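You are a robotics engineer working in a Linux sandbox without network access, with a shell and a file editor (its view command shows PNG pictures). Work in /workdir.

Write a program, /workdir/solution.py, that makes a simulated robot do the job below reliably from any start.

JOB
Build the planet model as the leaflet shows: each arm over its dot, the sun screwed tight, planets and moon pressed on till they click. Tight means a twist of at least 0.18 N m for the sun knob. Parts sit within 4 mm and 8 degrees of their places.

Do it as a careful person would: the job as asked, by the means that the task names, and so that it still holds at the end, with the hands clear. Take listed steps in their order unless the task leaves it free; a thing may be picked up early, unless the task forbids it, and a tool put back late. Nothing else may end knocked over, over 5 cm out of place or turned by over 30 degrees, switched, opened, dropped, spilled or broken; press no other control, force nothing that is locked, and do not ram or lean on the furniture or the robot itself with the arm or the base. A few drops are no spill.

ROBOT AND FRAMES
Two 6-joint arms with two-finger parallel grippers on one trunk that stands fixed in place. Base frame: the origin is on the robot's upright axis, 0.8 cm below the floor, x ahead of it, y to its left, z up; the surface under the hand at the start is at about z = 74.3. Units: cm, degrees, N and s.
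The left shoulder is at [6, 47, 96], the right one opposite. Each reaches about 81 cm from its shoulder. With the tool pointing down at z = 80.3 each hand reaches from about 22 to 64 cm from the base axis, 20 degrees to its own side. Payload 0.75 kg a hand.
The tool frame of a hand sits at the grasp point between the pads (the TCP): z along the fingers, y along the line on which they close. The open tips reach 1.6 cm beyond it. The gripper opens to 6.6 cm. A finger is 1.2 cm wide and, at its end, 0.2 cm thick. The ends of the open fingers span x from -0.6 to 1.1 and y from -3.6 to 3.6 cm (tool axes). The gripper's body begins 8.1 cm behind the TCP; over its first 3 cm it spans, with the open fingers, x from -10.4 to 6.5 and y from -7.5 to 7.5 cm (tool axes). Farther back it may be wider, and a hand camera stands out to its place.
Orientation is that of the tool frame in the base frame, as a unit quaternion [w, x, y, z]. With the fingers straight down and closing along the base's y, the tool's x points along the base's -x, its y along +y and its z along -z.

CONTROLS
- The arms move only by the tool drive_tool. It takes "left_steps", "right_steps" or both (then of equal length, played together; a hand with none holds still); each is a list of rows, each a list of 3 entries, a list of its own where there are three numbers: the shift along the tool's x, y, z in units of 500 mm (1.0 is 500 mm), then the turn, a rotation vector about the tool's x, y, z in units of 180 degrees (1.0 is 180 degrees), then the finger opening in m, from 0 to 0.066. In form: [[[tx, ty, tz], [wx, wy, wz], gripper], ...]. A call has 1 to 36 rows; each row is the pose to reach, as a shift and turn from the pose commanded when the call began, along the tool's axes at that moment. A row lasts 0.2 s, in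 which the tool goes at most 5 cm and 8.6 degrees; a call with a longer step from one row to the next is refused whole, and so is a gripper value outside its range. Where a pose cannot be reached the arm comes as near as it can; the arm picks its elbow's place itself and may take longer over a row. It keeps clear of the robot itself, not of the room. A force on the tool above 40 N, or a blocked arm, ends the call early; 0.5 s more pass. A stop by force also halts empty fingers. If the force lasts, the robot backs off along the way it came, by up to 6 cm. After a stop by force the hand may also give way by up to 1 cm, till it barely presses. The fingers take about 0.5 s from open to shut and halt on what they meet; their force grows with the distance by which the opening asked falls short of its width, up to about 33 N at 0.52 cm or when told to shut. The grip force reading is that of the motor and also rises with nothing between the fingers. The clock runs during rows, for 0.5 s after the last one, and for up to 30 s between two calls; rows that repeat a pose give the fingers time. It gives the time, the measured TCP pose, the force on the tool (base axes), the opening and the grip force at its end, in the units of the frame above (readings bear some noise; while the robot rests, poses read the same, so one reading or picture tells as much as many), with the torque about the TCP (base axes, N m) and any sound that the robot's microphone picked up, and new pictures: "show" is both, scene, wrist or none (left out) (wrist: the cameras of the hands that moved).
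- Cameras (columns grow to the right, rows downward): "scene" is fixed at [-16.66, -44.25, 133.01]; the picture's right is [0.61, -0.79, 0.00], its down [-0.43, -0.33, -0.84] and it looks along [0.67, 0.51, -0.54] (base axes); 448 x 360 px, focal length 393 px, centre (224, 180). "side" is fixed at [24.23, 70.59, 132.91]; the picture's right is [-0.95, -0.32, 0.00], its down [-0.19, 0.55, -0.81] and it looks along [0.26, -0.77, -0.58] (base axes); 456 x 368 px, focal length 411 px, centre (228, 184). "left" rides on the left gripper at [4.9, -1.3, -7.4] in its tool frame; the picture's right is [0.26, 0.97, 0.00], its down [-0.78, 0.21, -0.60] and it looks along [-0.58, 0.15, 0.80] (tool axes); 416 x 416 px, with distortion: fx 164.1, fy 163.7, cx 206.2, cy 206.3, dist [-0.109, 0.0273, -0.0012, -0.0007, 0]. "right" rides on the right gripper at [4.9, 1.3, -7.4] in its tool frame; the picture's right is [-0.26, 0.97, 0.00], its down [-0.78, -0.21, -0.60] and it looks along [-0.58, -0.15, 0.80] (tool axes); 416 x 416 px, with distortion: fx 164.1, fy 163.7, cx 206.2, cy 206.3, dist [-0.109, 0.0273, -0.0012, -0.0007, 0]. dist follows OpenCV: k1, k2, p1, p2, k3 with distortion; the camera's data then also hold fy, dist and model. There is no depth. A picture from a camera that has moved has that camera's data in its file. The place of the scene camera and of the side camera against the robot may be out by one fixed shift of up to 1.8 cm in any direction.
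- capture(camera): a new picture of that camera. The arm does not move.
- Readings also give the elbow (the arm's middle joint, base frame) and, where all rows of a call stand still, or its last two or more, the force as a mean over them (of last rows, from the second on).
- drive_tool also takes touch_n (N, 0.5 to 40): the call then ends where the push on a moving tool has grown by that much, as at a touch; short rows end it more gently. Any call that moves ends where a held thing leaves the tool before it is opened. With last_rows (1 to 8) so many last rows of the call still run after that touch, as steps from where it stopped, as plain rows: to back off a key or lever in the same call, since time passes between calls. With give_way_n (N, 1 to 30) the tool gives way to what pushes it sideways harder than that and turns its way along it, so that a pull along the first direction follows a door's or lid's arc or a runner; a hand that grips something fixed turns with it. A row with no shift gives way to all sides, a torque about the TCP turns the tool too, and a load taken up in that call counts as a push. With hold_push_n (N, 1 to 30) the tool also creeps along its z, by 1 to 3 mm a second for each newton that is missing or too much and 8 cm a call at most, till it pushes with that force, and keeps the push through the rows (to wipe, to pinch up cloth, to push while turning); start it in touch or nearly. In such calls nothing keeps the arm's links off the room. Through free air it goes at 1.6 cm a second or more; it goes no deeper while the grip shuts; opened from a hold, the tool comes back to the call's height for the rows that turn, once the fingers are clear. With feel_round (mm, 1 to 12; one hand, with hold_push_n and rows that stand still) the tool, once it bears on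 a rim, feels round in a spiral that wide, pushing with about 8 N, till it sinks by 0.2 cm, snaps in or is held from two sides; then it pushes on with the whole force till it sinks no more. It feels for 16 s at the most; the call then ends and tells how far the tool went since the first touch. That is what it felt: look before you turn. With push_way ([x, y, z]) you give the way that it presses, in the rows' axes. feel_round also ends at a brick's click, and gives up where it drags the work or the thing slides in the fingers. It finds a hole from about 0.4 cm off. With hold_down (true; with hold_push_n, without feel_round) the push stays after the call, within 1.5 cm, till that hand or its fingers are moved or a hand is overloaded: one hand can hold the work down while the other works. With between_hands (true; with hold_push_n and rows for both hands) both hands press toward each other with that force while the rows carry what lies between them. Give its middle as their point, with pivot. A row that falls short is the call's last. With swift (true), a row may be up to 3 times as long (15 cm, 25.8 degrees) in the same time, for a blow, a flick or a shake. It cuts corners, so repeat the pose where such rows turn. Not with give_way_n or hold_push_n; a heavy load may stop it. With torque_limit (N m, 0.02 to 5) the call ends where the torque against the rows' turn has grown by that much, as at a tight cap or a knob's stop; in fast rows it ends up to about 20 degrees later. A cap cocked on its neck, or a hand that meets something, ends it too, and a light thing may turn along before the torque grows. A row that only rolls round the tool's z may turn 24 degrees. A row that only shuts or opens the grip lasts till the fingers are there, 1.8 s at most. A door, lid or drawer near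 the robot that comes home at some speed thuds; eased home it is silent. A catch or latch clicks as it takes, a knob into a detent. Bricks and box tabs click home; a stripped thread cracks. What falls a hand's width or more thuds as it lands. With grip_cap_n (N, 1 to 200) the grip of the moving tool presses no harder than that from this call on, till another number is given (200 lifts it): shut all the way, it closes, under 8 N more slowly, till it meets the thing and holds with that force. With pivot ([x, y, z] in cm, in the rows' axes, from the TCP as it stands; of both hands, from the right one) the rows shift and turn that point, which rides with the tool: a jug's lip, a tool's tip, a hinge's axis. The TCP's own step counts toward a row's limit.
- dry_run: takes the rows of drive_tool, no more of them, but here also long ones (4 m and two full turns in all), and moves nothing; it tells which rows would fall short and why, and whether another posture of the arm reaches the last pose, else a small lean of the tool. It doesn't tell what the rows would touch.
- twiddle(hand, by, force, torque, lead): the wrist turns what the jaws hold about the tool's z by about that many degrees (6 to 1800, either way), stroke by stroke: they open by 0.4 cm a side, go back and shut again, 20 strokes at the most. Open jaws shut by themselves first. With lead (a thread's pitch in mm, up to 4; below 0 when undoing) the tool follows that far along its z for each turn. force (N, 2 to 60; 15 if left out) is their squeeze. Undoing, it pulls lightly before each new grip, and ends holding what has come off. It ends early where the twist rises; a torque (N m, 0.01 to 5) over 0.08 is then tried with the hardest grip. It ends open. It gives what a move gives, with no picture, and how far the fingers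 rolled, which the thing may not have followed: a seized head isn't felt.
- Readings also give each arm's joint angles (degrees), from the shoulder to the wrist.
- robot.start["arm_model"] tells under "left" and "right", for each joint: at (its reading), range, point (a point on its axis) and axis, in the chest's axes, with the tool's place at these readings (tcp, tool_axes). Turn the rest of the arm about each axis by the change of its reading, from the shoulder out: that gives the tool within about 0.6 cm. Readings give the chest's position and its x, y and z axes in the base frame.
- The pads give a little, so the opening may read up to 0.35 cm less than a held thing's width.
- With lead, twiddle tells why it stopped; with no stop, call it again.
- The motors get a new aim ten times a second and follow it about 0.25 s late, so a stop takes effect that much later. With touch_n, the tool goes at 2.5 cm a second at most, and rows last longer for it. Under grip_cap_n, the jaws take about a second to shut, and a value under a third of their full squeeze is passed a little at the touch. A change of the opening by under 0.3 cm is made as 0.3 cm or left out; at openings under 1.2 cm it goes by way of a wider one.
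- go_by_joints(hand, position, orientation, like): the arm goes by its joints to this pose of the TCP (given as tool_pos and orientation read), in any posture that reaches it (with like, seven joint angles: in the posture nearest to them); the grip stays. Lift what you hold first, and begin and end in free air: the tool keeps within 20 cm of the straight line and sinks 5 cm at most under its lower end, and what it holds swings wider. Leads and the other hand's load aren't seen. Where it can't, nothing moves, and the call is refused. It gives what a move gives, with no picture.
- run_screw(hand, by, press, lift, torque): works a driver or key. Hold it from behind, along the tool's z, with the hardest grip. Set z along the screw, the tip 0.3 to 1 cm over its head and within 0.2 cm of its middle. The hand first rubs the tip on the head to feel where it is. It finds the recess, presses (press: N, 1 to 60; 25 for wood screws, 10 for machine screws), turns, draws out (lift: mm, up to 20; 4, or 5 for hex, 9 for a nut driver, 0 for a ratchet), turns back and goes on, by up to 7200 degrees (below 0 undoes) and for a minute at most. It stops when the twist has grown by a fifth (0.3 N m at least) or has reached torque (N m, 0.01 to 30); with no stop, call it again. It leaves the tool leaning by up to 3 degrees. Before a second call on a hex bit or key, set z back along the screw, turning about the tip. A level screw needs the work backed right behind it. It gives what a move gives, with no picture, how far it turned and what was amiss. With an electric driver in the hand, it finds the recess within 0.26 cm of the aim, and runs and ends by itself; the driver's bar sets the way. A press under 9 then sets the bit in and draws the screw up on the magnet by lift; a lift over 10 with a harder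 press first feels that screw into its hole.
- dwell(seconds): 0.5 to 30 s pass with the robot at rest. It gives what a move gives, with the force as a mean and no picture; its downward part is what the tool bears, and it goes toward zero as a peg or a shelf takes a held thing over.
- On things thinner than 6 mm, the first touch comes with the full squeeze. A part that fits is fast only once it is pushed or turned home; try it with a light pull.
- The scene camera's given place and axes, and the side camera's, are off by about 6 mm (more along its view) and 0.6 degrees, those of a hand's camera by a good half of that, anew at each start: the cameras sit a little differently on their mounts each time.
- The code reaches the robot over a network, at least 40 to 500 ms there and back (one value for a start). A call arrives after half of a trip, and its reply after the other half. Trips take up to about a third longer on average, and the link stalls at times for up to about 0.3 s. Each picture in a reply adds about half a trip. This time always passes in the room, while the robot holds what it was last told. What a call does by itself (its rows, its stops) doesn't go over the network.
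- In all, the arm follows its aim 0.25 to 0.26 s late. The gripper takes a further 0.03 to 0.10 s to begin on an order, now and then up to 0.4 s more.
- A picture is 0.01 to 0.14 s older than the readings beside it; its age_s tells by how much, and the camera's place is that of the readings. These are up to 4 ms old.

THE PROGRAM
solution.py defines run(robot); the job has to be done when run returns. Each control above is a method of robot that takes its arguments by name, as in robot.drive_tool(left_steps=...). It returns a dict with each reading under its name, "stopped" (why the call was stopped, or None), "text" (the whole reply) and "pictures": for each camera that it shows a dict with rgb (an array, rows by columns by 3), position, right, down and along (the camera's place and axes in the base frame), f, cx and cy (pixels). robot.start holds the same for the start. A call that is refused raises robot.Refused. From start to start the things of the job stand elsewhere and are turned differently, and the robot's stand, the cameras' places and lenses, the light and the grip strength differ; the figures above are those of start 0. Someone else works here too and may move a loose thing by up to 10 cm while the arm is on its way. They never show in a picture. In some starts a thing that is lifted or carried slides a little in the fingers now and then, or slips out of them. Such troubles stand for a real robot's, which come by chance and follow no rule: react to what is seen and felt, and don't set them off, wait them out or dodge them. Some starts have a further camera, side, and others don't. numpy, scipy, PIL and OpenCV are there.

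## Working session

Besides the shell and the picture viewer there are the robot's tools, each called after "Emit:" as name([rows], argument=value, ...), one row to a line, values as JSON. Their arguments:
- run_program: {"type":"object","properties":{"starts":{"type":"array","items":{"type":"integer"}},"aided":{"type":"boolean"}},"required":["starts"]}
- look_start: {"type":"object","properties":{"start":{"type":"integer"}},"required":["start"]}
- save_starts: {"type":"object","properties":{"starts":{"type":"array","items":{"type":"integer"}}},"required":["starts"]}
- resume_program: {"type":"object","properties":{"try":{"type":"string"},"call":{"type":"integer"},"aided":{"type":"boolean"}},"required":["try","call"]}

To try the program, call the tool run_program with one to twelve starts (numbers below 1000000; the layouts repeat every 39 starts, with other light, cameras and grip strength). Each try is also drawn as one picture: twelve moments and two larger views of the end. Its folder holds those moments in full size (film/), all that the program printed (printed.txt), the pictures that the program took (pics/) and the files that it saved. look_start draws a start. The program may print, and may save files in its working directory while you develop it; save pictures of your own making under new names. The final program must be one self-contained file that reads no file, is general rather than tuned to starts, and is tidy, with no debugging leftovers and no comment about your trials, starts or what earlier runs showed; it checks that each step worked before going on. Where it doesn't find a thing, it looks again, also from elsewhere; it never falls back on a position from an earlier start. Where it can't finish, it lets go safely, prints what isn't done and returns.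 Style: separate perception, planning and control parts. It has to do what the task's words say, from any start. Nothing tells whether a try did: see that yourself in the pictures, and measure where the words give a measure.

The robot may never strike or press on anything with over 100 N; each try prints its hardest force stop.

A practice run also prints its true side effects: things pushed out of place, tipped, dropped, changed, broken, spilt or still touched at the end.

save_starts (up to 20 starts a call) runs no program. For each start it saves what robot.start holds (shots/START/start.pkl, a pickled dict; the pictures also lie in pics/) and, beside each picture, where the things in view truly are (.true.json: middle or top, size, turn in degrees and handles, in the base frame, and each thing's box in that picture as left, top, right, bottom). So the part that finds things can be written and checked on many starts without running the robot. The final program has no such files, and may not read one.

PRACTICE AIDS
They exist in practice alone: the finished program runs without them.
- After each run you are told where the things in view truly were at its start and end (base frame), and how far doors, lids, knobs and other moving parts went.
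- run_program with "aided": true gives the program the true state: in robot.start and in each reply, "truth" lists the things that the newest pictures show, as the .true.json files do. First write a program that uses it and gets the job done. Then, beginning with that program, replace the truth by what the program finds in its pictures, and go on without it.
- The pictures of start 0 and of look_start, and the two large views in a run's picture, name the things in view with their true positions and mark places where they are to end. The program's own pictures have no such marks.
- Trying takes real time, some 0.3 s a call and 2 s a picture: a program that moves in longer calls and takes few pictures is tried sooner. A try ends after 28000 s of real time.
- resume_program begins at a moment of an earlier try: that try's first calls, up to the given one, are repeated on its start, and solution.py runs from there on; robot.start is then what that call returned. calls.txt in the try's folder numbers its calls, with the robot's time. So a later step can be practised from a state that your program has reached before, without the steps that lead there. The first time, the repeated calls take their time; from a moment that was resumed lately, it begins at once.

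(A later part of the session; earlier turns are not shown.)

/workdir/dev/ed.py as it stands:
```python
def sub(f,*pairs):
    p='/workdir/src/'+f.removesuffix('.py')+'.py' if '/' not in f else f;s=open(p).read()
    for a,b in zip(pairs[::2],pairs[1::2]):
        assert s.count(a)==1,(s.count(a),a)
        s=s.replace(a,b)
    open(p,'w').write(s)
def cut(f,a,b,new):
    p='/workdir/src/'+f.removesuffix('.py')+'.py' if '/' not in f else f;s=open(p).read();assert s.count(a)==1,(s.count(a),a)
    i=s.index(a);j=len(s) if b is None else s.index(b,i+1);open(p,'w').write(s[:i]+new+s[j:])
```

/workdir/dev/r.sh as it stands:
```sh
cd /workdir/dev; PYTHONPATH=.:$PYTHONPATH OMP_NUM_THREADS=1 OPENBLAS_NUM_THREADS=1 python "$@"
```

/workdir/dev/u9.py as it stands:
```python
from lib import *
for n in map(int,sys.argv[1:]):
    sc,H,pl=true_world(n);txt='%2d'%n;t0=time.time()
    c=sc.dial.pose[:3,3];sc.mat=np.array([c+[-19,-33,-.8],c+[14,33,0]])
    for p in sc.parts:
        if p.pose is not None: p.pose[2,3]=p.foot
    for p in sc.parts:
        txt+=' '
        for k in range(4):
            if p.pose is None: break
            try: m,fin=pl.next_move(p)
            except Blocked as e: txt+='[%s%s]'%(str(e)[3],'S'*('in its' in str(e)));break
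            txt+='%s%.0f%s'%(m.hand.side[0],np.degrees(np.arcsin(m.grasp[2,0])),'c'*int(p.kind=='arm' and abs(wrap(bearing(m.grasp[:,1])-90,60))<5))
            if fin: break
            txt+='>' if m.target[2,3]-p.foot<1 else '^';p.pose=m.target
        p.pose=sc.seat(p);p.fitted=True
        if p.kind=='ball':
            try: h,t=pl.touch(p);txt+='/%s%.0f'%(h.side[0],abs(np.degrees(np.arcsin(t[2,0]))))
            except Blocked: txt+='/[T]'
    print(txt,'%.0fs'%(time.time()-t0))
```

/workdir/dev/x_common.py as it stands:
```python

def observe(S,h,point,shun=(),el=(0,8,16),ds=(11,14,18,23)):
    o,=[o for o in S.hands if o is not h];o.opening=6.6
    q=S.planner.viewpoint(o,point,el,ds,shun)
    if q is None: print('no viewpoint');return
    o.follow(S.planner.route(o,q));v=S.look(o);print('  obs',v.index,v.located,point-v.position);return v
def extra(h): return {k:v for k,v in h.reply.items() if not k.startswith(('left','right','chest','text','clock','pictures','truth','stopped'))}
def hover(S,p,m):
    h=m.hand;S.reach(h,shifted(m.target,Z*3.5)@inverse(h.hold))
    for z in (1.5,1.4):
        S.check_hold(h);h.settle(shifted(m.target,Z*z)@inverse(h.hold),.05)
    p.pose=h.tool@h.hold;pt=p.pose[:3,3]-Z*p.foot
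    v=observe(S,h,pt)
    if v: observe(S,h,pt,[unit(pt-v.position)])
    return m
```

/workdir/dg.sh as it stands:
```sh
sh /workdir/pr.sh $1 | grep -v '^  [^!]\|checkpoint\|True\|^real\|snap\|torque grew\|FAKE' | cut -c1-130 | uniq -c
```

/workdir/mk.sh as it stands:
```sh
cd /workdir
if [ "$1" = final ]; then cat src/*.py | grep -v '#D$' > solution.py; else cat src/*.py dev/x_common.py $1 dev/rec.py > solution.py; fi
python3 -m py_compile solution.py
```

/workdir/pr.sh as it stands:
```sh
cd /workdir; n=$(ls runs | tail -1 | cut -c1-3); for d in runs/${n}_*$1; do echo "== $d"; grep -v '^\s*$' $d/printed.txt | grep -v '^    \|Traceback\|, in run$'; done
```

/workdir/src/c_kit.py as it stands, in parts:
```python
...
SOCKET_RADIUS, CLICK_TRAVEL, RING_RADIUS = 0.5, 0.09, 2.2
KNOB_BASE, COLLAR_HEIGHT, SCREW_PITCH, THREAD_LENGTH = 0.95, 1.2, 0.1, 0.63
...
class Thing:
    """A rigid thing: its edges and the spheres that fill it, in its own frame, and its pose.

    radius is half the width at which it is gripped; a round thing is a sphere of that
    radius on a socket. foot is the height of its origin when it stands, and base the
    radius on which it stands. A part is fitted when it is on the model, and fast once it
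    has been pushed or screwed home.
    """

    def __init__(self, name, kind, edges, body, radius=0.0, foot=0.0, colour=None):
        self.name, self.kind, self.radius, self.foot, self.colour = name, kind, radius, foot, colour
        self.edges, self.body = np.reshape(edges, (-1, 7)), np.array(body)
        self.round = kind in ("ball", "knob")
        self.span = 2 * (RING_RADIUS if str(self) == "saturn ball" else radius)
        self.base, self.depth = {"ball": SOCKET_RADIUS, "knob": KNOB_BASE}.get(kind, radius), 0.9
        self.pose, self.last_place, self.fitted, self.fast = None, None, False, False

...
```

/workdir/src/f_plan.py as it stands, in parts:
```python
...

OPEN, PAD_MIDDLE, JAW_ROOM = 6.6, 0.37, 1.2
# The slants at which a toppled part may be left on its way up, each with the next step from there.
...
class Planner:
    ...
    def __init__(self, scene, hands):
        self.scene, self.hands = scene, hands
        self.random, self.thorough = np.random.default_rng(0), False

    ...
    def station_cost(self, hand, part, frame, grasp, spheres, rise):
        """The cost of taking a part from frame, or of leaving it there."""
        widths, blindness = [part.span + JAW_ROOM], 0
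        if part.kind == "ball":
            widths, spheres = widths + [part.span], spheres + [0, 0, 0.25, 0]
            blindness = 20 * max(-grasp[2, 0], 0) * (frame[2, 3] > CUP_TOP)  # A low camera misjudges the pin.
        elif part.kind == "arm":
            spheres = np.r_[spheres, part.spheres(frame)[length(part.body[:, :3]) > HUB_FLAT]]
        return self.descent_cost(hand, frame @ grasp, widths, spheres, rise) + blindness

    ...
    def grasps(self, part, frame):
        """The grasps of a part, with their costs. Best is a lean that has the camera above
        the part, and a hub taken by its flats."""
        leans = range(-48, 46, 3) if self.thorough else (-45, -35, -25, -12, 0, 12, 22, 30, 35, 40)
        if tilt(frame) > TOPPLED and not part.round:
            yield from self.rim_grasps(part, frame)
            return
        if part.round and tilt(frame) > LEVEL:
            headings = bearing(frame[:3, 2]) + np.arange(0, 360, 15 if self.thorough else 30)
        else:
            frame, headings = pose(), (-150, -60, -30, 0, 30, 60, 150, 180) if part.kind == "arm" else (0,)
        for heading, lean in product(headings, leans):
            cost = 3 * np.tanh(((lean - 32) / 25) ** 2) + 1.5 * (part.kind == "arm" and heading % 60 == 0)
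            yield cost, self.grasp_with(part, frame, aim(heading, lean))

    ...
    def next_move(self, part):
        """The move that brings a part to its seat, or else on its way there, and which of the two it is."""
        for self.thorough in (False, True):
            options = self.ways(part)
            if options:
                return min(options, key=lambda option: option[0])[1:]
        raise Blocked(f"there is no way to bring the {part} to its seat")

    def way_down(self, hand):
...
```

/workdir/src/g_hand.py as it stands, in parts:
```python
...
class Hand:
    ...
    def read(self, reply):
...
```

```bash
cd /workdir; ls -d runs/*start15; grep -n "JAW_ROOM\|\.depth" src/*.py | cut -c1-140; cat > /tmp/e.py <<'E'
from ed import *
import re
for f in ('f_plan','i_build'):
    p=f'/workdir/src/{f}.py';s=open(p).read();s=re.sub(r'(\w+)\.span \+ JAW_ROOM',r'\1.opening',s);open(p,'w').write(s)
sub('f_plan','OPEN, PAD_MIDDLE, JAW_ROOM = 6.6, 0.37, 1.2','OPEN, PAD_MIDDLE = 6.6, 0.37',
'self.random, self.thorough = np.random.default_rng(0), False','self.random, self.thorough, self.cramped = np.random.default_rng(0), False, False',
'''            widths, spheres = widths + [part.span], spheres + [0, 0, 0.25, 0]
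''','''            widths, spheres = widths + [part.span], spheres + ([0, 0, 0, -0.2] if self.cramped else [0, 0, 0.25, 0])
''',
'range(-48, 46, 3) if self.thorough','range(-54, 55, 3) if self.thorough',
'''        """The move that brings a part to its seat, or else on its way there, and which of the two it is."""
        for self.thorough in (False, True):
''','''        """The move that brings a part to its seat, or else on its way there, and which of the two it is.

        Where room is short, a ball is taken with the very tips of the fingers, and these are barely opened.
        """
        for self.thorough, self.cramped in [(False, False), (True, False)] + [(True, True)] * (part.kind == "ball"):
            part.depth, part.opening = (1.25, part.span + 0.5) if self.cramped else (0.9, part.span + 1.2)
''')
sub('c_kit','''        self.base, self.depth = {"ball": SOCKET_RADIUS, "knob": KNOB_BASE}.get(kind, radius), 0.9
''','''        self.base = {"ball": SOCKET_RADIUS, "knob": KNOB_BASE}.get(kind, radius)
        self.depth, self.opening = 0.9, self.span + 1.2
''','''    radius on which it stands. A part is fitted when it is on the model, and fast once it
    has been pushed or screwed home.
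''','''    radius on which it stands. It is held at depth beyond the TCP, and the fingers pass it
    at opening. A part is fitted when it is on the model, and fast once it has been pushed
    or screwed home.
''')
E
sh dev/r.sh /tmp/e.py; sh dev/r.sh u9.py 15
```

```text
src/c_kit.py:93:        self.base, self.depth = {"ball": SOCKET_RADIUS, "knob": KNOB_BASE}.get(kind, radius), 0.9
src/f_plan.py:7:OPEN, PAD_MIDDLE, JAW_ROOM = 6.6, 0.37, 1.2
src/f_plan.py:177:        widths, blindness = [part.span + JAW_ROOM], 0
src/f_plan.py:193:        pad = np.array([PAD_MIDDLE, 0, part.depth])
src/f_plan.py:205:                        [-PAD_MIDDLE, 0, -part.depth - back])
src/f_plan.py:365:                        + self.descent_cost(hand, shifted(tool, 3 * Z), [ball.span + JAW_ROOM], spheres, 0))
src/i_build.py:24:        self.reach(hand, shifted(part.pose @ move.grasp, Z * rise), part.span + JAW_ROOM)
src/i_build.py:51:        hand.move_fingers(part.span + JAW_ROOM)
src/i_build.py:152:        knob.depth = 0.2
src/i_build.py:162:        self.reach(hand, shifted(knob_at(angles[middle]) @ grasp, 4 * Z), knob.span + JAW_ROOM)
src/i_build.py:182:                    hand.set_opening(knob.span + JAW_ROOM)
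src/i_build.py:185:            hand.set_opening(knob.span + JAW_ROOM)
src/i_build.py:210:        self.reach(hand, shifted(tool, 3 * Z), ball.span + JAW_ROOM)
15 l35c r35 l33>r-30 r30 l30>l35c r-30>l40c l35 r35 l35/l25 r30^r51/r40 l40/r25 r30>l40/l40 r35>l-45/l40 l40>r30/r25 r30>l40/l25 214sls: cannot access 'runs/*start15': No such file or directory
```

```bash
cd /workdir; sh mk.sh dev/x_0.py; python -c "import ast;ast.parse(open('solution.py').read())"; df -h . | tail -1; du -sh runs
```

```text
/dev/vda        252G   15G   67G  18% /
12G	runs
```

Emit:
run_program(starts=[54,39,40,43,44,45,85,48,49,51,53,63], aided=true)

```text
start 54: the program ran to its end; ended at 295 s after 179 calls; force stops 0; side effects: none; picture: runs/048_start54/film.png
truly, at the start (base frame, cm): star dial middle [54.5, -0.1, 81.6], turned 101.0 degrees; saturn arm middle [34.1, 22.8, 80.2], turned -84.0 degrees; jupiter arm middle [38.7, -24.6, 79.5], turned -84.0 degrees; mars arm middle [39.9, 24.6, 78.9], turned -84.0 degrees; earth arm middle [44.7, -24.0, 78.2], turned -84.0 degrees; venus arm middle [58.6, 29.7, 77.6], turned 3.0 degrees; mercury arm middle [69.4, -24.2, 77.0], turned -115.0 degrees; spacer collar middle [57.2, 19.8, 75.8], turned -116.0 degrees; saturn ball middle [45.6, 33.0, 76.7], turned 20.0 degrees; jupiter ball middle [56.2, -30.6, 77.0], turned 96.0 degrees; mars ball middle [53.2, 18.8, 76.3], turned 173.0 degrees; earth ball middle [57.4, -25.0, 76.4], turned 64.0 degrees; moon ball middle [46.5, -32.3, 76.1], turned -23.0 degrees; venus ball middle [35.4, 32.8, 76.4], turned 170.0 degrees; mercury ball middle [34.3, 3.3, 76.2], turned -105.0 degrees; sun knob middle [50.6, -20.0, 77.4], turned 137.0 degrees
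truly, at the end (base frame, cm): star dial middle [54.6, -0.2, 81.6], turned 101.0 degrees; saturn arm middle [55.5, -5.4, 82.8], turned -79.0 degrees; jupiter arm middle [53.7, 4.4, 83.4], turned 101.0 degrees; mars arm middle [39.9, 24.6, 78.9], turned -84.0 degrees; earth arm middle [44.7, -24.0, 78.2], turned -84.0 degrees; venus arm middle [58.6, 29.7, 77.6], turned 3.0 degrees; mercury arm middle [69.5, -24.2, 77.0], turned -114.0 degrees; spacer collar middle [57.2, 19.8, 75.8], turned -116.0 degrees; saturn ball middle [45.6, 33.0, 76.7], turned 20.0 degrees; jupiter ball middle [56.2, -30.6, 77.0], turned 96.0 degrees; mars ball middle [53.2, 18.8, 76.3], turned 173.0 degrees; earth ball middle [57.4, -25.0, 76.4], turned 64.0 degrees; moon ball middle [46.5, -32.3, 76.1], turned -23.0 degrees; venus ball middle [35.4, 32.8, 76.4], turned 170.0 degrees; mercury ball middle [34.3, 3.3, 76.2], turned -105.0 degrees; sun knob middle [50.6, -20.0, 77.4], turned 137.0 degrees

start 39: the program ran to its end; ended at 1877 s after 1074 calls; force stops 0; side effects: none; picture: runs/048_start39/film.png
truly, at the start (base frame, cm): star dial middle [46.3, -2.9, 81.6], turned -95.0 degrees; saturn arm middle [32.8, 21.8, 80.2], turned -95.0 degrees; jupiter arm middle [29.0, -25.8, 79.6], turned -95.0 degrees; mars arm middle [43.3, 30.2, 79.0], turned 160.0 degrees; earth arm middle [35.0, -26.2, 78.3], turned -95.0 degrees; venus arm middle [43.9, 21.3, 77.7], turned -110.0 degrees; mercury arm middle [42.3, -31.0, 77.0], turned 100.0 degrees; spacer collar middle [51.9, 14.7, 75.9], turned 177.0 degrees; saturn ball middle [57.6, 28.5, 76.8], turned -136.0 degrees; jupiter ball middle [56.9, -23.7, 77.1], turned -107.0 degrees; mars ball middle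 [32.4, 32.2, 76.3], turned -6.0 degrees; earth ball middle [46.0, -19.3, 76.5], turned -1.0 degrees; moon ball middle [42.3, -18.1, 76.1], turned 75.0 degrees; venus ball middle [29.2, 11.1, 76.5], turned -83.0 degrees; mercury ball middle [29.8, -0.4, 76.2], turned -175.0 degrees; sun knob middle [30.6, -13.9, 77.5], turned -95.0 degrees
truly, at the end (base frame, cm): star dial middle [45.7, -3.6, 81.6], turned -93.0 degrees; saturn arm middle [46.0, 1.7, 82.9], turned 87.0 degrees; jupiter arm middle [45.5, -8.2, 83.5], turned -93.0 degrees; mars arm middle [49.1, -1.9, 84.2], turned 27.0 degrees; earth arm middle [41.7, -5.6, 84.8], turned -153.0 degrees; venus arm middle [47.6, -4.8, 85.4], turned -33.0 degrees; mercury arm middle [44.5, -2.8, 86.1], turned 147.0 degrees; spacer collar middle [45.8, -3.6, 86.3], turned -144.0 degrees; saturn ball middle [46.4, 8.0, 88.8], turned -167.0 degrees; jupiter ball middle [45.2, -13.6, 89.0], turned 3.0 degrees; mars ball middle [53.2, 0.2, 88.3], turned 70.0 degrees; earth ball middle [39.6, -6.7, 88.4], turned -75.0 degrees; moon ball middle [37.0, -8.0, 88.1], turned 111.0 degrees; venus ball middle [50.1, -6.5, 88.4], turned -97.0 degrees; mercury ball middle [42.5, -1.5, 88.2], turned -139.0 degrees; sun knob middle [45.7, -3.6, 89.0], turned -176.0 degrees

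start 40: the program ran to its end; ended at 1753 s after 1075 calls; force stops 0; side effects: none; picture: runs/048_start40/film.png
truly, at the start (base frame, cm): star dial middle [54.4, 8.8, 81.0], turned -91.0 degrees; saturn arm middle [39.6, 32.8, 79.6], turned -91.0 degrees; jupiter arm middle [38.4, -14.9, 79.0], turned -91.0 degrees; mars arm middle [57.0, 36.1, 78.3], turned -95.0 degrees; earth arm middle [37.5, 14.5, 77.4], turned 71.0 degrees; venus arm middle [51.7, 33.7, 77.0], turned -91.0 degrees; mercury arm middle [47.7, -8.9, 76.4], turned -149.0 degrees; spacer collar middle [44.8, 26.0, 75.3], turned -171.0 degrees; saturn ball middle [67.1, 36.2, 76.1], turned -91.0 degrees; jupiter ball middle [54.2, -24.4, 76.4], turned 163.0 degrees; mars ball middle [47.3, 34.4, 75.7], turned -64.0 degrees; earth ball middle [47.5, -24.1, 75.9], turned 38.0 degrees; moon ball middle [59.9, -6.9, 75.5], turned -8.0 degrees; venus ball middle [51.1, 40.1, 75.8], turned 5.0 degrees; mercury ball middle [63.1, -11.6, 75.6], turned -21.0 degrees; sun knob middle [39.3, -3.0, 76.8], turned -91.0 degrees
truly, at the end (base frame, cm): star dial middle [53.8, 8.7, 81.0], turned -90.0 degrees; saturn arm middle [53.7, 14.1, 82.3], turned 90.0 degrees; jupiter arm middle [53.8, 4.1, 82.9], turned -89.0 degrees; mars arm middle [57.0, 10.6, 83.5], turned 30.0 degrees; earth arm middle [49.8, 6.6, 84.2], turned -151.0 degrees; venus arm middle [55.6, 7.6, 84.8], turned -30.0 degrees; mercury arm middle [52.5, 9.5, 85.5], turned 150.0 degrees; spacer collar middle [53.7, 8.7, 85.6], turned 121.0 degrees; saturn ball middle [53.8, 20.3, 88.1], turned -121.0 degrees; jupiter ball middle [53.9, -1.3, 88.3], turned 8.0 degrees; mars ball middle [61.0, 12.9,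 87.7], turned -19.0 degrees; earth ball middle [47.8, 5.4, 87.8], turned 112.0 degrees; moon ball middle [45.2, 4.0, 87.4], turned 0.0 degrees; venus ball middle [58.3, 6.1, 87.7], turned -84.0 degrees; mercury ball middle [50.5, 10.6, 87.5], turned -12.0 degrees; sun knob middle [53.8, 8.7, 88.4], turned -157.0 degrees

start 43: the program ran to its end; ended at 2424 s after 1358 calls; force stops 0; side effects: planets jupiter on the floor; picture: runs/048_start43/film.png
truly, at the start (base frame, cm): star dial middle [47.8, 3.9, 80.7], turned -95.0 degrees; saturn arm middle [34.5, 28.8, 79.3], turned -95.0 degrees; jupiter arm middle [27.1, -13.1, 78.5], turned -93.0 degrees; mars arm middle [40.6, 29.4, 78.0], turned -95.0 degrees; earth arm middle [37.1, -15.5, 77.0], turned -91.0 degrees; venus arm middle [52.6, 32.5, 76.7], turned 161.0 degrees; mercury arm middle [50.5, -19.6, 76.1], turned -103.0 degrees; spacer collar middle [52.8, 20.4, 74.9], turned -70.0 degrees; saturn ball middle [62.2, 35.1, 75.8], turned 111.0 degrees; jupiter ball middle [42.7, -28.6, 76.1], turned -122.0 degrees; mars ball middle [52.5, 26.2, 75.4], turned 78.0 degrees; earth ball middle [55.2, -23.0, 75.5], turned 114.0 degrees; moon ball middle [62.3, -13.7, 74.4], turned 166.0 degrees; venus ball middle [31.0, 16.3, 75.5], turned -50.0 degrees; mercury ball middle [55.4, -12.4, 75.3], turned 121.0 degrees; sun knob middle [28.9, 5.9, 76.5], turned 164.0 degrees
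truly, at the end (base frame, cm): star dial middle [46.9, 4.6, 80.7], turned -93.0 degrees; saturn arm middle [47.3, 10.0, 81.9], turned 86.0 degrees; jupiter arm middle [46.7, 0.1, 82.6], turned -93.0 degrees; mars arm middle [50.3, 6.3, 83.2], turned 27.0 degrees; earth arm middle [42.9, 2.6, 83.8], turned -154.0 degrees; venus arm middle [48.8, 3.4, 84.5], turned -33.0 degrees; mercury arm middle [45.7, 5.4, 85.1], turned 146.0 degrees; spacer collar middle [46.9, 4.7, 85.3], turned -66.0 degrees; saturn ball middle [47.6, 16.2, 87.8], turned 97.0 degrees; jupiter ball middle [21.6, 30.4, 1.5], turned -107.0 degrees; mars ball middle [54.4, 8.4, 87.3], turned 99.0 degrees; earth ball middle [40.8, 1.6, 87.5], turned 55.0 degrees; moon ball middle [38.1, 0.3, 87.1], turned -171.0 degrees; venus ball middle [51.3, 1.8, 87.4], turned -50.0 degrees; mercury ball middle [43.8, 6.7, 87.2], turned -167.0 degrees; sun knob middle [46.9, 4.6, 88.0], turned 158.0 degrees

start 44: the program ran to its end; ended at 1930 s after 1033 calls; force stops 0; side effects: none; picture: runs/048_start44/film.png
truly, at the start (base frame, cm): star dial middle [48.1, 3.7, 80.9], turned -89.0 degrees; saturn arm middle [32.3, 27.0, 79.5], turned -89.0 degrees; jupiter arm middle [33.1, -20.7, 78.9], turned -89.0 degrees; mars arm middle [38.3, 28.3, 78.3], turned -89.0 degrees; earth arm middle [39.1, -20.5, 77.5], turned -89.0 degrees; venus arm middle [57.6, 31.3, 76.9], turned 150.0 degrees; mercury arm middle [50.5, -25.0, 76.3], turned -72.0 degrees; spacer collar middle [50.9, 28.9, 75.2], turned -89.0 degrees; saturn ball middle [30.6, 13.9, 76.0], turned -104.0 degrees; jupiter ball middle [58.0, -20.3, 76.3], turned -12.0 degrees; mars ball middle [44.0, 22.1, 75.6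], turned -79.0 degrees; earth ball middle [63.1, -25.1, 75.8], turned -168.0 degrees; moon ball middle [32.5, -4.1, 75.4], turned 92.0 degrees; venus ball middle [48.4, 33.9, 75.7], turned 155.0 degrees; mercury ball middle [42.2, -29.0, 75.5], turned -65.0 degrees; sun knob middle [33.5, -8.7, 76.7], turned -89.0 degrees
truly, at the end (base frame, cm): star dial middle [47.6, 3.9, 80.9], turned -88.0 degrees; saturn arm middle [47.4, 9.3, 82.2], turned 92.0 degrees; jupiter arm middle [47.7, -0.7, 82.8], turned -89.0 degrees; mars arm middle [50.8, 5.9, 83.4], turned 32.0 degrees; earth arm middle [43.8, 1.5, 84.1], turned -148.0 degrees; venus arm middle [49.5, 2.9, 84.7], turned -28.0 degrees; mercury arm middle [46.3, 4.6, 85.4], turned 151.0 degrees; spacer collar middle [47.5, 3.8, 85.5], turned -159.0 degrees; saturn ball middle [47.3, 15.5, 88.0], turned -73.0 degrees; jupiter ball middle [47.8, -6.1, 88.3], turned 2.0 degrees; mars ball middle [54.7, 8.3, 87.6], turned -50.0 degrees; earth ball middle [41.8, 0.3, 87.7], turned -106.0 degrees; moon ball middle [39.3, -1.3, 87.3], turned 80.0 degrees; venus ball middle [52.1, 1.4, 87.6], turned 66.0 degrees; mercury ball middle [44.2, 5.7, 87.4], turned 12.0 degrees; sun knob middle [47.6, 3.9, 88.3], turned 140.0 degrees

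start 45: the program ran to its end; ended at 1955 s after 1118 calls; force stops 0; side effects: none; picture: runs/048_start45/film.png
truly, at the start (base frame, cm): star dial middle [50.0, -4.9, 80.7], turned -90.0 degrees; saturn arm middle [34.5, 18.6, 79.3], turned -90.0 degrees; jupiter arm middle [32.4, -2.2, 78.5], turned 107.0 degrees; mars arm middle [40.4, 16.2, 78.0], turned -104.0 degrees; earth arm middle [35.3, -31.0, 77.2], turned 93.0 degrees; venus arm middle [46.5, 19.9, 76.7], turned -90.0 degrees; mercury arm middle [46.4, -32.7, 76.1], turned -141.0 degrees; spacer collar middle [58.5, 13.1, 74.9], turned 40.0 degrees; saturn ball middle [59.1, 20.0, 75.8], turned -19.0 degrees; jupiter ball middle [74.6, -34.0, 74.9], turned -73.0 degrees; mars ball middle [45.2, 27.7, 75.4], turned -151.0 degrees; earth ball middle [53.7, -34.4, 75.6], turned 111.0 degrees; moon ball middle [44.8, -25.1, 75.2], turned -101.0 degrees; venus ball middle [29.4, 14.2, 74.7], turned -56.0 degrees; mercury ball middle [56.1, -24.9, 75.3], turned 150.0 degrees; sun knob middle [33.1, -21.8, 76.5], turned 88.0 degrees
truly, at the end (base frame, cm): star dial middle [49.9, -5.4, 80.7], turned -89.0 degrees; saturn arm middle [49.8, -0.1, 81.9], turned 91.0 degrees; jupiter arm middle [49.9, -10.0, 82.6], turned -89.0 degrees; mars arm middle [53.1, -3.5, 83.2], turned 31.0 degrees; earth arm middle [46.0, -7.7, 83.8], turned -149.0 degrees; venus arm middle [51.8, -6.5, 84.5], turned -29.0 degrees; mercury arm middle [48.6, -4.7, 85.1], turned 150.0 degrees; spacer collar middle [49.9, -5.4, 85.3], turned 89.0 degrees; saturn ball middle [49.8, 6.2, 87.8], turned -19.0 degrees; jupiter ball middle [50.0, -15.4, 88.0], turned 27.0 degrees; mars ball middle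 [57.1, -1.2, 87.4], turned 104.0 degrees; earth ball middle [44.0, -8.9, 87.5], turned -137.0 degrees; moon ball middle [41.5, -10.4, 87.1], turned -86.0 degrees; venus ball middle [54.4, -8.0, 87.4], turned 14.0 degrees; mercury ball middle [46.6, -3.6, 87.2], turned 154.0 degrees; sun knob middle [49.9, -5.4, 88.1], turned 61.0 degrees

start 85: the program ran to its end; ended at 388 s after 252 calls; force stops 0; side effects: none; picture: runs/048_start85/film.png
truly, at the start (base frame, cm): star dial middle [48.5, 4.9, 80.4], turned -88.0 degrees; saturn arm middle [32.3, 27.9, 79.1], turned -88.0 degrees; jupiter arm middle [33.3, -22.1, 78.4], turned -68.0 degrees; mars arm middle [29.6, 11.0, 77.8], turned -112.0 degrees; earth arm middle [39.9, -19.4, 77.1], turned -88.0 degrees; venus arm middle [47.9, 31.4, 76.5], turned -88.0 degrees; mercury arm middle [62.5, -11.9, 75.8], turned -97.0 degrees; spacer collar middle [49.6, 22.9, 74.7], turned -110.0 degrees; saturn ball middle [58.4, 30.8, 75.6], turned -144.0 degrees; jupiter ball middle [57.2, -27.4, 75.9], turned 100.0 degrees; mars ball middle [41.1, 35.9, 75.2], turned 34.0 degrees; earth ball middle [50.0, -17.2, 75.3], turned -163.0 degrees; moon ball middle [47.6, -10.1, 74.9], turned 141.0 degrees; venus ball middle [38.3, 31.3, 75.3], turned -46.0 degrees; mercury ball middle [55.0, -22.3, 75.0], turned -153.0 degrees; sun knob middle [46.0, -25.4, 76.3], turned 18.0 degrees
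truly, at the end (base frame, cm): star dial middle [48.3, 4.8, 80.4], turned -86.0 degrees; saturn arm middle [48.0, 10.1, 81.7], turned 93.0 degrees; jupiter arm middle [48.6, 0.2, 82.3], turned -86.0 degrees; mars arm middle [51.4, 6.9, 83.0], turned 34.0 degrees; earth arm middle [44.5, 2.3, 83.6], turned -146.0 degrees; venus arm middle [50.2, 3.8, 84.3], turned -26.0 degrees; mercury arm middle [62.5, -11.9, 75.8], turned -97.0 degrees; spacer collar middle [49.6, 22.8, 74.7], turned -110.0 degrees; saturn ball middle [58.4, 30.8, 75.6], turned -144.0 degrees; jupiter ball middle [57.2, -27.4, 75.9], turned 100.0 degrees; mars ball middle [41.2, 35.9, 75.2], turned 34.0 degrees; earth ball middle [50.0, -17.3, 75.3], turned -163.0 degrees; moon ball middle [47.6, -10.1, 74.9], turned 141.0 degrees; venus ball middle [38.3, 31.3, 75.3], turned -46.0 degrees; mercury ball middle [55.1, -22.3, 75.0], turned -153.0 degrees; sun knob middle [46.1, -25.4, 76.3], turned 18.0 degrees

start 48: the program ran to its end; ended at 1982 s after 1041 calls; force stops 0; side effects: none; picture: runs/048_start48/film.png
truly, at the start (base frame, cm): star dial middle [47.2, 5.2, 80.4], turned -91.0 degrees; saturn arm middle [29.3, 24.4, 78.8], turned -107.0 degrees; jupiter arm middle [30.4, -16.3, 78.2], turned -114.0 degrees; mars arm middle [38.2, 33.5, 77.7], turned 72.0 degrees; earth arm middle [37.3, -18.6, 77.0], turned -91.0 degrees; venus arm middle [46.8, 30.7, 76.4], turned 24.0 degrees; mercury arm middle [47.3, -16.7, 75.8], turned 59.0 degrees; spacer collar middle [48.8, 36.4, 74.7], turned -137.0 degrees; saturn ball middle [58.6, 34.7, 75.5], turned 99.0 degrees; jupiter ball middle [52.9, -27.5, 75.8], turned 120.0 degrees; mars ball middle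 [57.6, 28.1, 75.1], turned -131.0 degrees; earth ball middle [53.1, -17.8, 75.3], turned -63.0 degrees; moon ball middle [31.5, 0.4, 74.9], turned 178.0 degrees; venus ball middle [31.9, 11.4, 75.2], turned -46.0 degrees; mercury ball middle [42.2, -26.8, 75.0], turned 155.0 degrees; sun knob middle [28.3, 6.0, 76.2], turned 2.0 degrees
truly, at the end (base frame, cm): star dial middle [44.6, 5.4, 80.4], turned -90.0 degrees; saturn arm middle [44.7, 10.8, 81.7], turned 90.0 degrees; jupiter arm middle [44.6, 0.8, 82.3], turned -91.0 degrees; mars arm middle [47.9, 7.3, 82.9], turned 30.0 degrees; earth arm middle [40.7, 3.2, 83.6], turned -151.0 degrees; venus arm middle [46.5, 4.3, 84.2], turned -30.0 degrees; mercury arm middle [43.3, 6.2, 84.9], turned 149.0 degrees; spacer collar middle [44.6, 5.4, 85.0], turned 129.0 degrees; saturn ball middle [44.7, 17.0, 87.5], turned 68.0 degrees; jupiter ball middle [44.5, -4.6, 87.8], turned 159.0 degrees; mars ball middle [51.9, 9.6, 87.1], turned -132.0 degrees; earth ball middle [38.7, 2.1, 87.2], turned -7.0 degrees; moon ball middle [36.0, 0.6, 86.8], turned 149.0 degrees; venus ball middle [49.1, 2.8, 87.1], turned 123.0 degrees; mercury ball middle [41.3, 7.3, 86.9], turned -143.0 degrees; sun knob middle [44.6, 5.4, 87.8], turned -1.0 degrees

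start 49: the program ran to its end; ended at 1559 s after 1035 calls; force stops 0; side effects: none; picture: runs/048_start49/film.png
truly, at the start (base frame, cm): star dial middle [51.4, 5.3, 80.5], turned 2.0 degrees; saturn arm middle [36.3, 28.8, 79.1], turned -96.0 degrees; jupiter arm middle [31.0, -18.6, 78.5], turned -96.0 degrees; mars arm middle [42.4, 29.2, 77.9], turned -96.0 degrees; earth arm middle [39.3, -25.8, 76.9], turned 170.0 degrees; venus arm middle [48.3, 28.7, 76.6], turned -96.0 degrees; mercury arm middle [51.2, -14.2, 75.9], turned 145.0 degrees; spacer collar middle [53.6, 24.5, 74.8], turned -120.0 degrees; saturn ball middle [56.1, 31.7, 75.7], turned -20.0 degrees; jupiter ball middle [55.2, -22.3, 76.0], turned 176.0 degrees; mars ball middle [45.6, 38.1, 75.2], turned -176.0 degrees; earth ball middle [35.6, -15.3, 75.4], turned 55.0 degrees; moon ball middle [59.6, -30.0, 75.0], turned -112.0 degrees; venus ball middle [40.7, 37.8, 75.4], turned -110.0 degrees; mercury ball middle [44.9, -13.3, 75.1], turned 32.0 degrees; sun knob middle [29.9, 1.3, 76.4], turned 89.0 degrees
truly, at the end (base frame, cm): star dial middle [51.1, 5.3, 80.5], turned 2.0 degrees; saturn arm middle [45.7, 5.1, 81.8], turned -179.0 degrees; jupiter arm middle [55.7, 5.3, 82.4], turned 1.0 degrees; mars arm middle [49.2, 8.5, 83.1], turned 121.0 degrees; earth arm middle [53.5, 1.5, 83.7], turned -58.0 degrees; venus arm middle [52.2, 7.2, 84.3], turned 61.0 degrees; mercury arm middle [50.4, 4.0, 85.0], turned -118.0 degrees; spacer collar middle [51.1, 5.3, 85.2], turned -148.0 degrees; saturn ball middle [39.5, 5.0, 87.7], turned -64.0 degrees; jupiter ball middle [61.1, 5.4, 87.9], turned -143.0 degrees; mars ball middle [46.8, 12.5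, 87.2], turned -174.0 degrees; earth ball middle [54.7, -0.5, 87.3], turned 85.0 degrees; moon ball middle [56.3, -3.1, 87.0], turned -52.0 degrees; venus ball middle [53.6, 9.8, 87.3], turned -110.0 degrees; mercury ball middle [49.3, 1.9, 87.1], turned -1.0 degrees; sun knob middle [51.1, 5.3, 87.9], turned 40.0 degrees

start 51: the program ran to its end; ended at 1541 s after 953 calls; force stops 0; side effects: none; picture: runs/048_start51/film.png
truly, at the start (base frame, cm): star dial middle [48.0, 3.8, 81.5], turned -85.0 degrees; saturn arm middle [31.1, 12.4, 79.9], turned 93.0 degrees; jupiter arm middle [32.3, -20.5, 79.3], turned -63.0 degrees; mars arm middle [35.7, 30.8, 78.9], turned 132.0 degrees; earth arm middle [45.6, -12.5, 77.9], turned -179.0 degrees; venus arm middle [44.5, 31.3, 77.5], turned -77.0 degrees; mercury arm middle [51.0, -20.3, 76.9], turned 139.0 degrees; spacer collar middle [50.9, 31.0, 75.8], turned 91.0 degrees; saturn ball middle [45.7, 23.8, 76.6], turned 11.0 degrees; jupiter ball middle [59.3, -12.4, 76.9], turned -65.0 degrees; mars ball middle [52.8, 20.4, 76.2], turned 172.0 degrees; earth ball middle [63.6, -28.0, 76.4], turned -176.0 degrees; moon ball middle [58.5, -23.1, 76.0], turned 172.0 degrees; venus ball middle [27.2, 34.3, 76.3], turned -8.0 degrees; mercury ball middle [39.4, -29.4, 76.1], turned -96.0 degrees; sun knob middle [32.3, -10.3, 77.3], turned 25.0 degrees
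truly, at the end (base frame, cm): star dial middle [47.7, 3.7, 81.5], turned -85.0 degrees; saturn arm middle [47.2, 9.1, 82.8], turned 95.0 degrees; jupiter arm middle [48.1, -0.8, 83.4], turned -85.0 degrees; mars arm middle [50.8, 5.9, 84.0], turned 35.0 degrees; earth arm middle [44.0, 1.1, 84.7], turned -145.0 degrees; venus arm middle [49.6, 2.8, 85.3], turned -25.0 degrees; mercury arm middle [46.3, 4.3, 86.0], turned 155.0 degrees; spacer collar middle [47.7, 3.7, 86.1], turned 15.0 degrees; saturn ball middle [46.7, 15.3, 88.6], turned 10.0 degrees; jupiter ball middle [48.6, -6.3, 88.9], turned -54.0 degrees; mars ball middle [54.5, 8.5, 88.2], turned -152.0 degrees; earth ball middle [42.1, -0.2, 88.3], turned -131.0 degrees; moon ball middle [39.6, -1.9, 87.9], turned -158.0 degrees; venus ball middle [52.4, 1.5, 88.2], turned -141.0 degrees; mercury ball middle [44.2, 5.3, 88.0], turned -16.0 degrees; sun knob middle [47.7, 3.7, 88.9], turned -48.0 degrees

start 53: the program ran to its end; ended at 1842 s after 1060 calls; force stops 0; side effects: none; picture: runs/048_start53/film.png
truly, at the start (base frame, cm): star dial middle [48.2, -0.1, 81.5], turned -91.0 degrees; saturn arm middle [33.0, 23.7, 80.1], turned -91.0 degrees; jupiter arm middle [32.5, -24.0, 79.5], turned -91.0 degrees; mars arm middle [39.0, 24.8, 78.9], turned -91.0 degrees; earth arm middle [38.5, -24.0, 78.2], turned -91.0 degrees; venus arm middle [47.3, 18.4, 77.6], turned -125.0 degrees; mercury arm middle [51.2, -32.7, 76.9], turned 175.0 degrees; spacer collar middle [46.8, 33.1, 75.8], turned 124.0 degrees; saturn ball middle [57.8, 31.2, 76.7], turned 52.0 degrees; jupiter ball middle [53.3, -23.5, 77.0], turned -113.0 degrees; mars ball middle [56.1, 24.4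, 76.2], turned 74.0 degrees; earth ball middle [68.5, -28.8, 75.3], turned 32.0 degrees; moon ball middle [44.1, -28.6, 76.0], turned -78.0 degrees; venus ball middle [38.0, 16.1, 76.4], turned 71.0 degrees; mercury ball middle [30.4, -6.1, 76.1], turned 19.0 degrees; sun knob middle [33.3, -12.1, 77.4], turned -91.0 degrees
truly, at the end (base frame, cm): star dial middle [47.9, 0.2, 81.5], turned -89.0 degrees; saturn arm middle [47.8, 5.5, 82.8], turned 91.0 degrees; jupiter arm middle [47.9, -4.4, 83.4], turned -89.0 degrees; mars arm middle [51.1, 2.1, 84.1], turned 31.0 degrees; earth arm middle [44.0, -2.1, 84.7], turned -149.0 degrees; venus arm middle [49.8, -0.9, 85.3], turned -29.0 degrees; mercury arm middle [46.6, 0.9, 86.0], turned 151.0 degrees; spacer collar middle [47.9, 0.1, 86.2], turned 31.0 degrees; saturn ball middle [47.7, 11.7, 88.7], turned 37.0 degrees; jupiter ball middle [48.0, -9.9, 88.9], turned -105.0 degrees; mars ball middle [55.1, 4.4, 88.2], turned 29.0 degrees; earth ball middle [42.0, -3.3, 88.3], turned -21.0 degrees; moon ball middle [39.4, -4.9, 88.0], turned -20.0 degrees; venus ball middle [52.4, -2.4, 88.3], turned 118.0 degrees; mercury ball middle [44.6, 2.0, 88.1], turned 48.0 degrees; sun knob middle [47.9, 0.2, 88.9], turned 161.0 degrees

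start 63: the program ran to its end; ended at 1457 s after 1177 calls; force stops 2, the hardest at 40 N; side effects: planets sun is still touched; picture: runs/048_start63/film.png
truly, at the start (base frame, cm): star dial middle [48.6, 3.6, 81.0], turned -174.0 degrees; saturn arm middle [28.8, 26.2, 79.7], turned -83.0 degrees; jupiter arm middle [32.2, -23.7, 78.8], turned 120.0 degrees; mars arm middle [34.6, 28.1, 78.4], turned -83.0 degrees; earth arm middle [40.7, -20.2, 77.7], turned -83.0 degrees; venus arm middle [40.5, 29.0, 77.1], turned -83.0 degrees; mercury arm middle [47.5, -17.5, 76.4], turned 141.0 degrees; spacer collar middle [55.7, 26.1, 75.3], turned 136.0 degrees; saturn ball middle [55.1, 33.5, 76.2], turned -22.0 degrees; jupiter ball middle [58.2, -17.9, 76.5], turned 178.0 degrees; mars ball middle [51.5, 25.9, 75.8], turned -86.0 degrees; earth ball middle [56.6, -12.2, 75.9], turned 12.0 degrees; moon ball middle [63.6, -21.6, 75.5], turned 164.0 degrees; venus ball middle [25.5, 10.9, 75.1], turned -33.0 degrees; mercury ball middle [62.2, -25.7, 75.6], turned -128.0 degrees; sun knob middle [31.0, -3.8, 76.9], turned -82.0 degrees
truly, at the end (base frame, cm): star dial middle [36.9, 5.8, 81.0], turned 164.0 degrees; saturn arm middle [42.0, 4.2, 82.3], turned -17.0 degrees; jupiter arm middle [32.5, 7.1, 82.9], turned 164.0 degrees; mars arm middle [47.1, -22.5, 78.4], turned -15.0 degrees; earth arm middle [35.8, 10.3, 82.8], turned 104.0 degrees; venus arm middle [36.2, 29.1, 77.1], turned -170.0 degrees; mercury arm middle [47.1, -18.1, 76.4], turned 141.0 degrees; spacer collar middle [55.1, 25.6, 75.3], turned 136.0 degrees; saturn ball middle [54.5, 33.0, 76.2], turned -22.0 degrees; jupiter ball middle [57.7, -18.4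, 76.5], turned 179.0 degrees; mars ball middle [50.9, 25.4, 75.8], turned -86.0 degrees; earth ball middle [56.2, -12.7, 75.9], turned 12.0 degrees; moon ball middle [63.2, -22.1, 75.5], turned 164.0 degrees; venus ball middle [10.8, 17.4, 5.8], turned -106.0 degrees; mercury ball middle [61.8, -26.2, 75.6], turned -128.0 degrees; sun knob middle [11.3, -1.5, 16.0], turned 148.0 degrees
```

```bash
cd /workdir; sh dg.sh
```

```text
      1 == runs/048_start39
      1 Setback: the jupiter ball is not where it was
      1 jupiter ball right lean 42 yb 10 cost 3.6 False 1767.8
      1 The planet model is built.
      1 == runs/048_start40
      1 mercury arm right lean -12 yb -60 cost 4.8 False 89.7
      1 mercury ball right lean 35 yb -90 cost 2.4 False 997.6
      1 jupiter ball right lean -24 yb -170 cost 1.1 False 1468.2
      1 jupiter ball right lean -65 yb -43 cost 2.2 False 1561.7
      1 jupiter ball right lean -49 yb 27 cost 1.0 False 1627.5
      1 The planet model is built.
      1 == runs/048_start43
      1 mercury arm right lean 30 yb 90 cost 4.7 False 352.5
      1 mercury ball right lean 30 yb -90 cost 1.0 False 1139.0
      1   !! thud None
      1   !! thud, thud None
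      1 Setback: the jupiter ball is not where it was
      3 Setback: the jupiter ball is nowhere to be seen
      1 Not done: jupiter ball
      1 == runs/048_start44
      1 mercury arm right lean 30 yb -90 cost 4.6 False 374.4
      1 Setback: the jupiter ball does not go over its pin
      1 jupiter ball right lean 30 yb -90 cost 0.3 False 1806.2
      1 The planet model is built.
      1 == runs/048_start45
      1   !! None stopped in row 6 (left hand): the held thing left the tool; the commanded pose is now the measured one
      1 Setback: stopped in row 6 (left hand): the held thing left the tool; the commanded pose is now the measured one
      1 mars arm left lean 30 yb -120 cost 1.9 False 264.3
      1 venus ball left lean 30 yb -90 cost 0.8 False 1083.2
      1 jupiter ball right lean -18 yb -58 cost 2.4 False 1676.2
      1 Setback: the jupiter ball is not where it was
      1 jupiter ball right lean -1 yb -83 cost 3.0 False 1756.1
      1 jupiter ball right lean -49 yb -17 cost 1.5 False 1823.5
      1 The planet model is built.
      1 == runs/048_start48
      1 Setback: the venus arm does not come to rest on the post
      1 venus arm left lean 21 yb -60 cost 0.7 False 418.3
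      1 mercury arm right lean 22 yb -90 cost 3.9 False 355.1
      1 venus ball left lean -74 yb -101 cost 6.2 False 1018.9
      1 Setback: the moon ball is not where it was
      1 jupiter ball right lean -45 yb -180 cost 1.0 False 1777.1
      1 jupiter ball right lean -52 yb 34 cost 1.0 False 1845.5
      1 The planet model is built.
      1 == runs/048_start49
      1 earth arm right lean 30 yb -120 cost 2.0 False 213.6
      1 venus arm left lean 30 yb -90 cost 3.0 False 334.2
      1 jupiter ball right lean 30 yb -90 cost 0.7 False 1436.1
      1 The planet model is built.
      1 == runs/048_start51
      1 mercury arm right lean 22 yb -90 cost 4.7 False 319.6
      1 The planet model is built.
      1 == runs/048_start53
      1 Setback: the venus ball does not go over its pin
      1 venus ball right lean 40 yb -90 cost 0.5 False 1151.1
      1 earth ball right lean -34 yb -91 cost 1.3 False 1514.3
      1 The planet model is built.
      1 == runs/048_start54
      3 Setback: there is no way to bring the mars arm to its seat
      1 Not done: mars arm, earth arm, venus arm, mercury arm, spacer collar, sun knob, venus ball, mercury ball, mars ball, moon ball, ea
      1 == runs/048_start63
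      1 jupiter arm right lean 35 yb -120 cost 1.8 False 93.0
      1 Setback: the earth arm does not come to rest on the post
      1 earth arm right lean -35 yb 60 cost 1.3 False 400.7
      1   !! None stopped in row 5 (right hand): the force on the tool passed its limit at 40 N (the readings are from after the stop); th
      1 Setback: stopped in row 5 (right hand): the force on the tool passed its limit at 40 N (the readings are from after the stop); the
      1 earth arm right lean -35 yb 60 cost 1.2 False 407.8
      1   !! thud None
      1   !! None stopped in row 13 (right hand): the force on the tool passed its limit at 40 N (the readings are from after the stop); t
      1 Setback: stopped in row 13 (right hand): the force on the tool passed its limit at 40 N (the readings are from after the stop); th
      1 earth arm right lean -36 yb 60 cost 1.4 False 438.4
      1 Setback: the earth arm is not where it was
      1 earth arm right lean 30 yb -120 cost 1.4 False 528.7
      1 Setback: the earth arm does not come to rest on the post
      1 earth arm right lean 32 yb -121 cost 0.8 False 610.7
      1 Setback: the earth arm does not come to rest on the post
      1 earth arm right lean 32 yb -122 cost 1.0 False 669.5
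      1 Setback: the earth arm does not come to rest on the post
      1 earth arm right lean 30 yb -120 cost 1.0 False 719.5
      1 Setback: the earth arm does not come to rest on the post
      1 earth arm right lean 30 yb -120 cost 0.9 False 771.0
      1 Setback: the earth arm does not come to rest on the post
      1 earth arm right lean 30 yb -120 cost 1.0 False 825.4
      1 Setback: the venus arm does not come to rest on the post
      1 venus arm left lean 22 yb -60 cost 0.7 False 919.7
      1 Setback: the venus arm does not come to rest on the post
      1 venus arm left lean 22 yb -60 cost 0.7 False 961.9
      1 Setback: the venus arm does not come to rest on the post
      1 venus arm left lean 22 yb -60 cost 0.7 False 1009.5
      1 Setback: the venus arm does not come to rest on the post
      1 venus arm left lean 21 yb -60 cost 0.8 False 1053.1
      1 Setback: the venus arm does not come to rest on the post
      1 venus arm left lean 21 yb -60 cost 0.7 False 1100.6
      1 Setback: the venus arm does not come to rest on the post
      1 venus arm left lean 21 yb -60 cost 0.7 False 1149.5
      1 Setback: the venus arm does not come to rest on the post
      1 venus arm left lean 21 yb -60 cost 0.8 False 1192.3
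      1 Setback: the venus arm does not come to rest on the post
      1 venus arm left lean 22 yb -60 cost 0.7 False 1242.2
      1 Setback: the venus arm does not come to rest on the post
      1 venus arm left lean 21 yb -60 cost 0.7 False 1287.0
      1 Setback: the venus arm does not come to rest on the post
      1 venus arm left lean 22 yb -60 cost 0.7 False 1341.9
      1 Setback: the venus arm does not come to rest on the post
      1 venus arm left lean 22 yb -60 cost 0.7 False 1389.6
      1 Setback: the venus arm does not come to rest on the post
      1   !! thud, thud None
      1 venus arm left lean 22 yb -60 cost 0.9 False 1435.8
      1 Not done: venus arm, mercury arm, spacer collar, sun knob, venus ball, mercury ball, mars ball, moon ball, earth ball, saturn ball
      1 == runs/048_start85
      3 Setback: there is no way to bring the mercury arm to its seat
      1 Not done: mercury arm, spacer collar, sun knob, venus ball, mercury ball, mars ball, moon ball, earth ball, saturn ball, jupiter b
```

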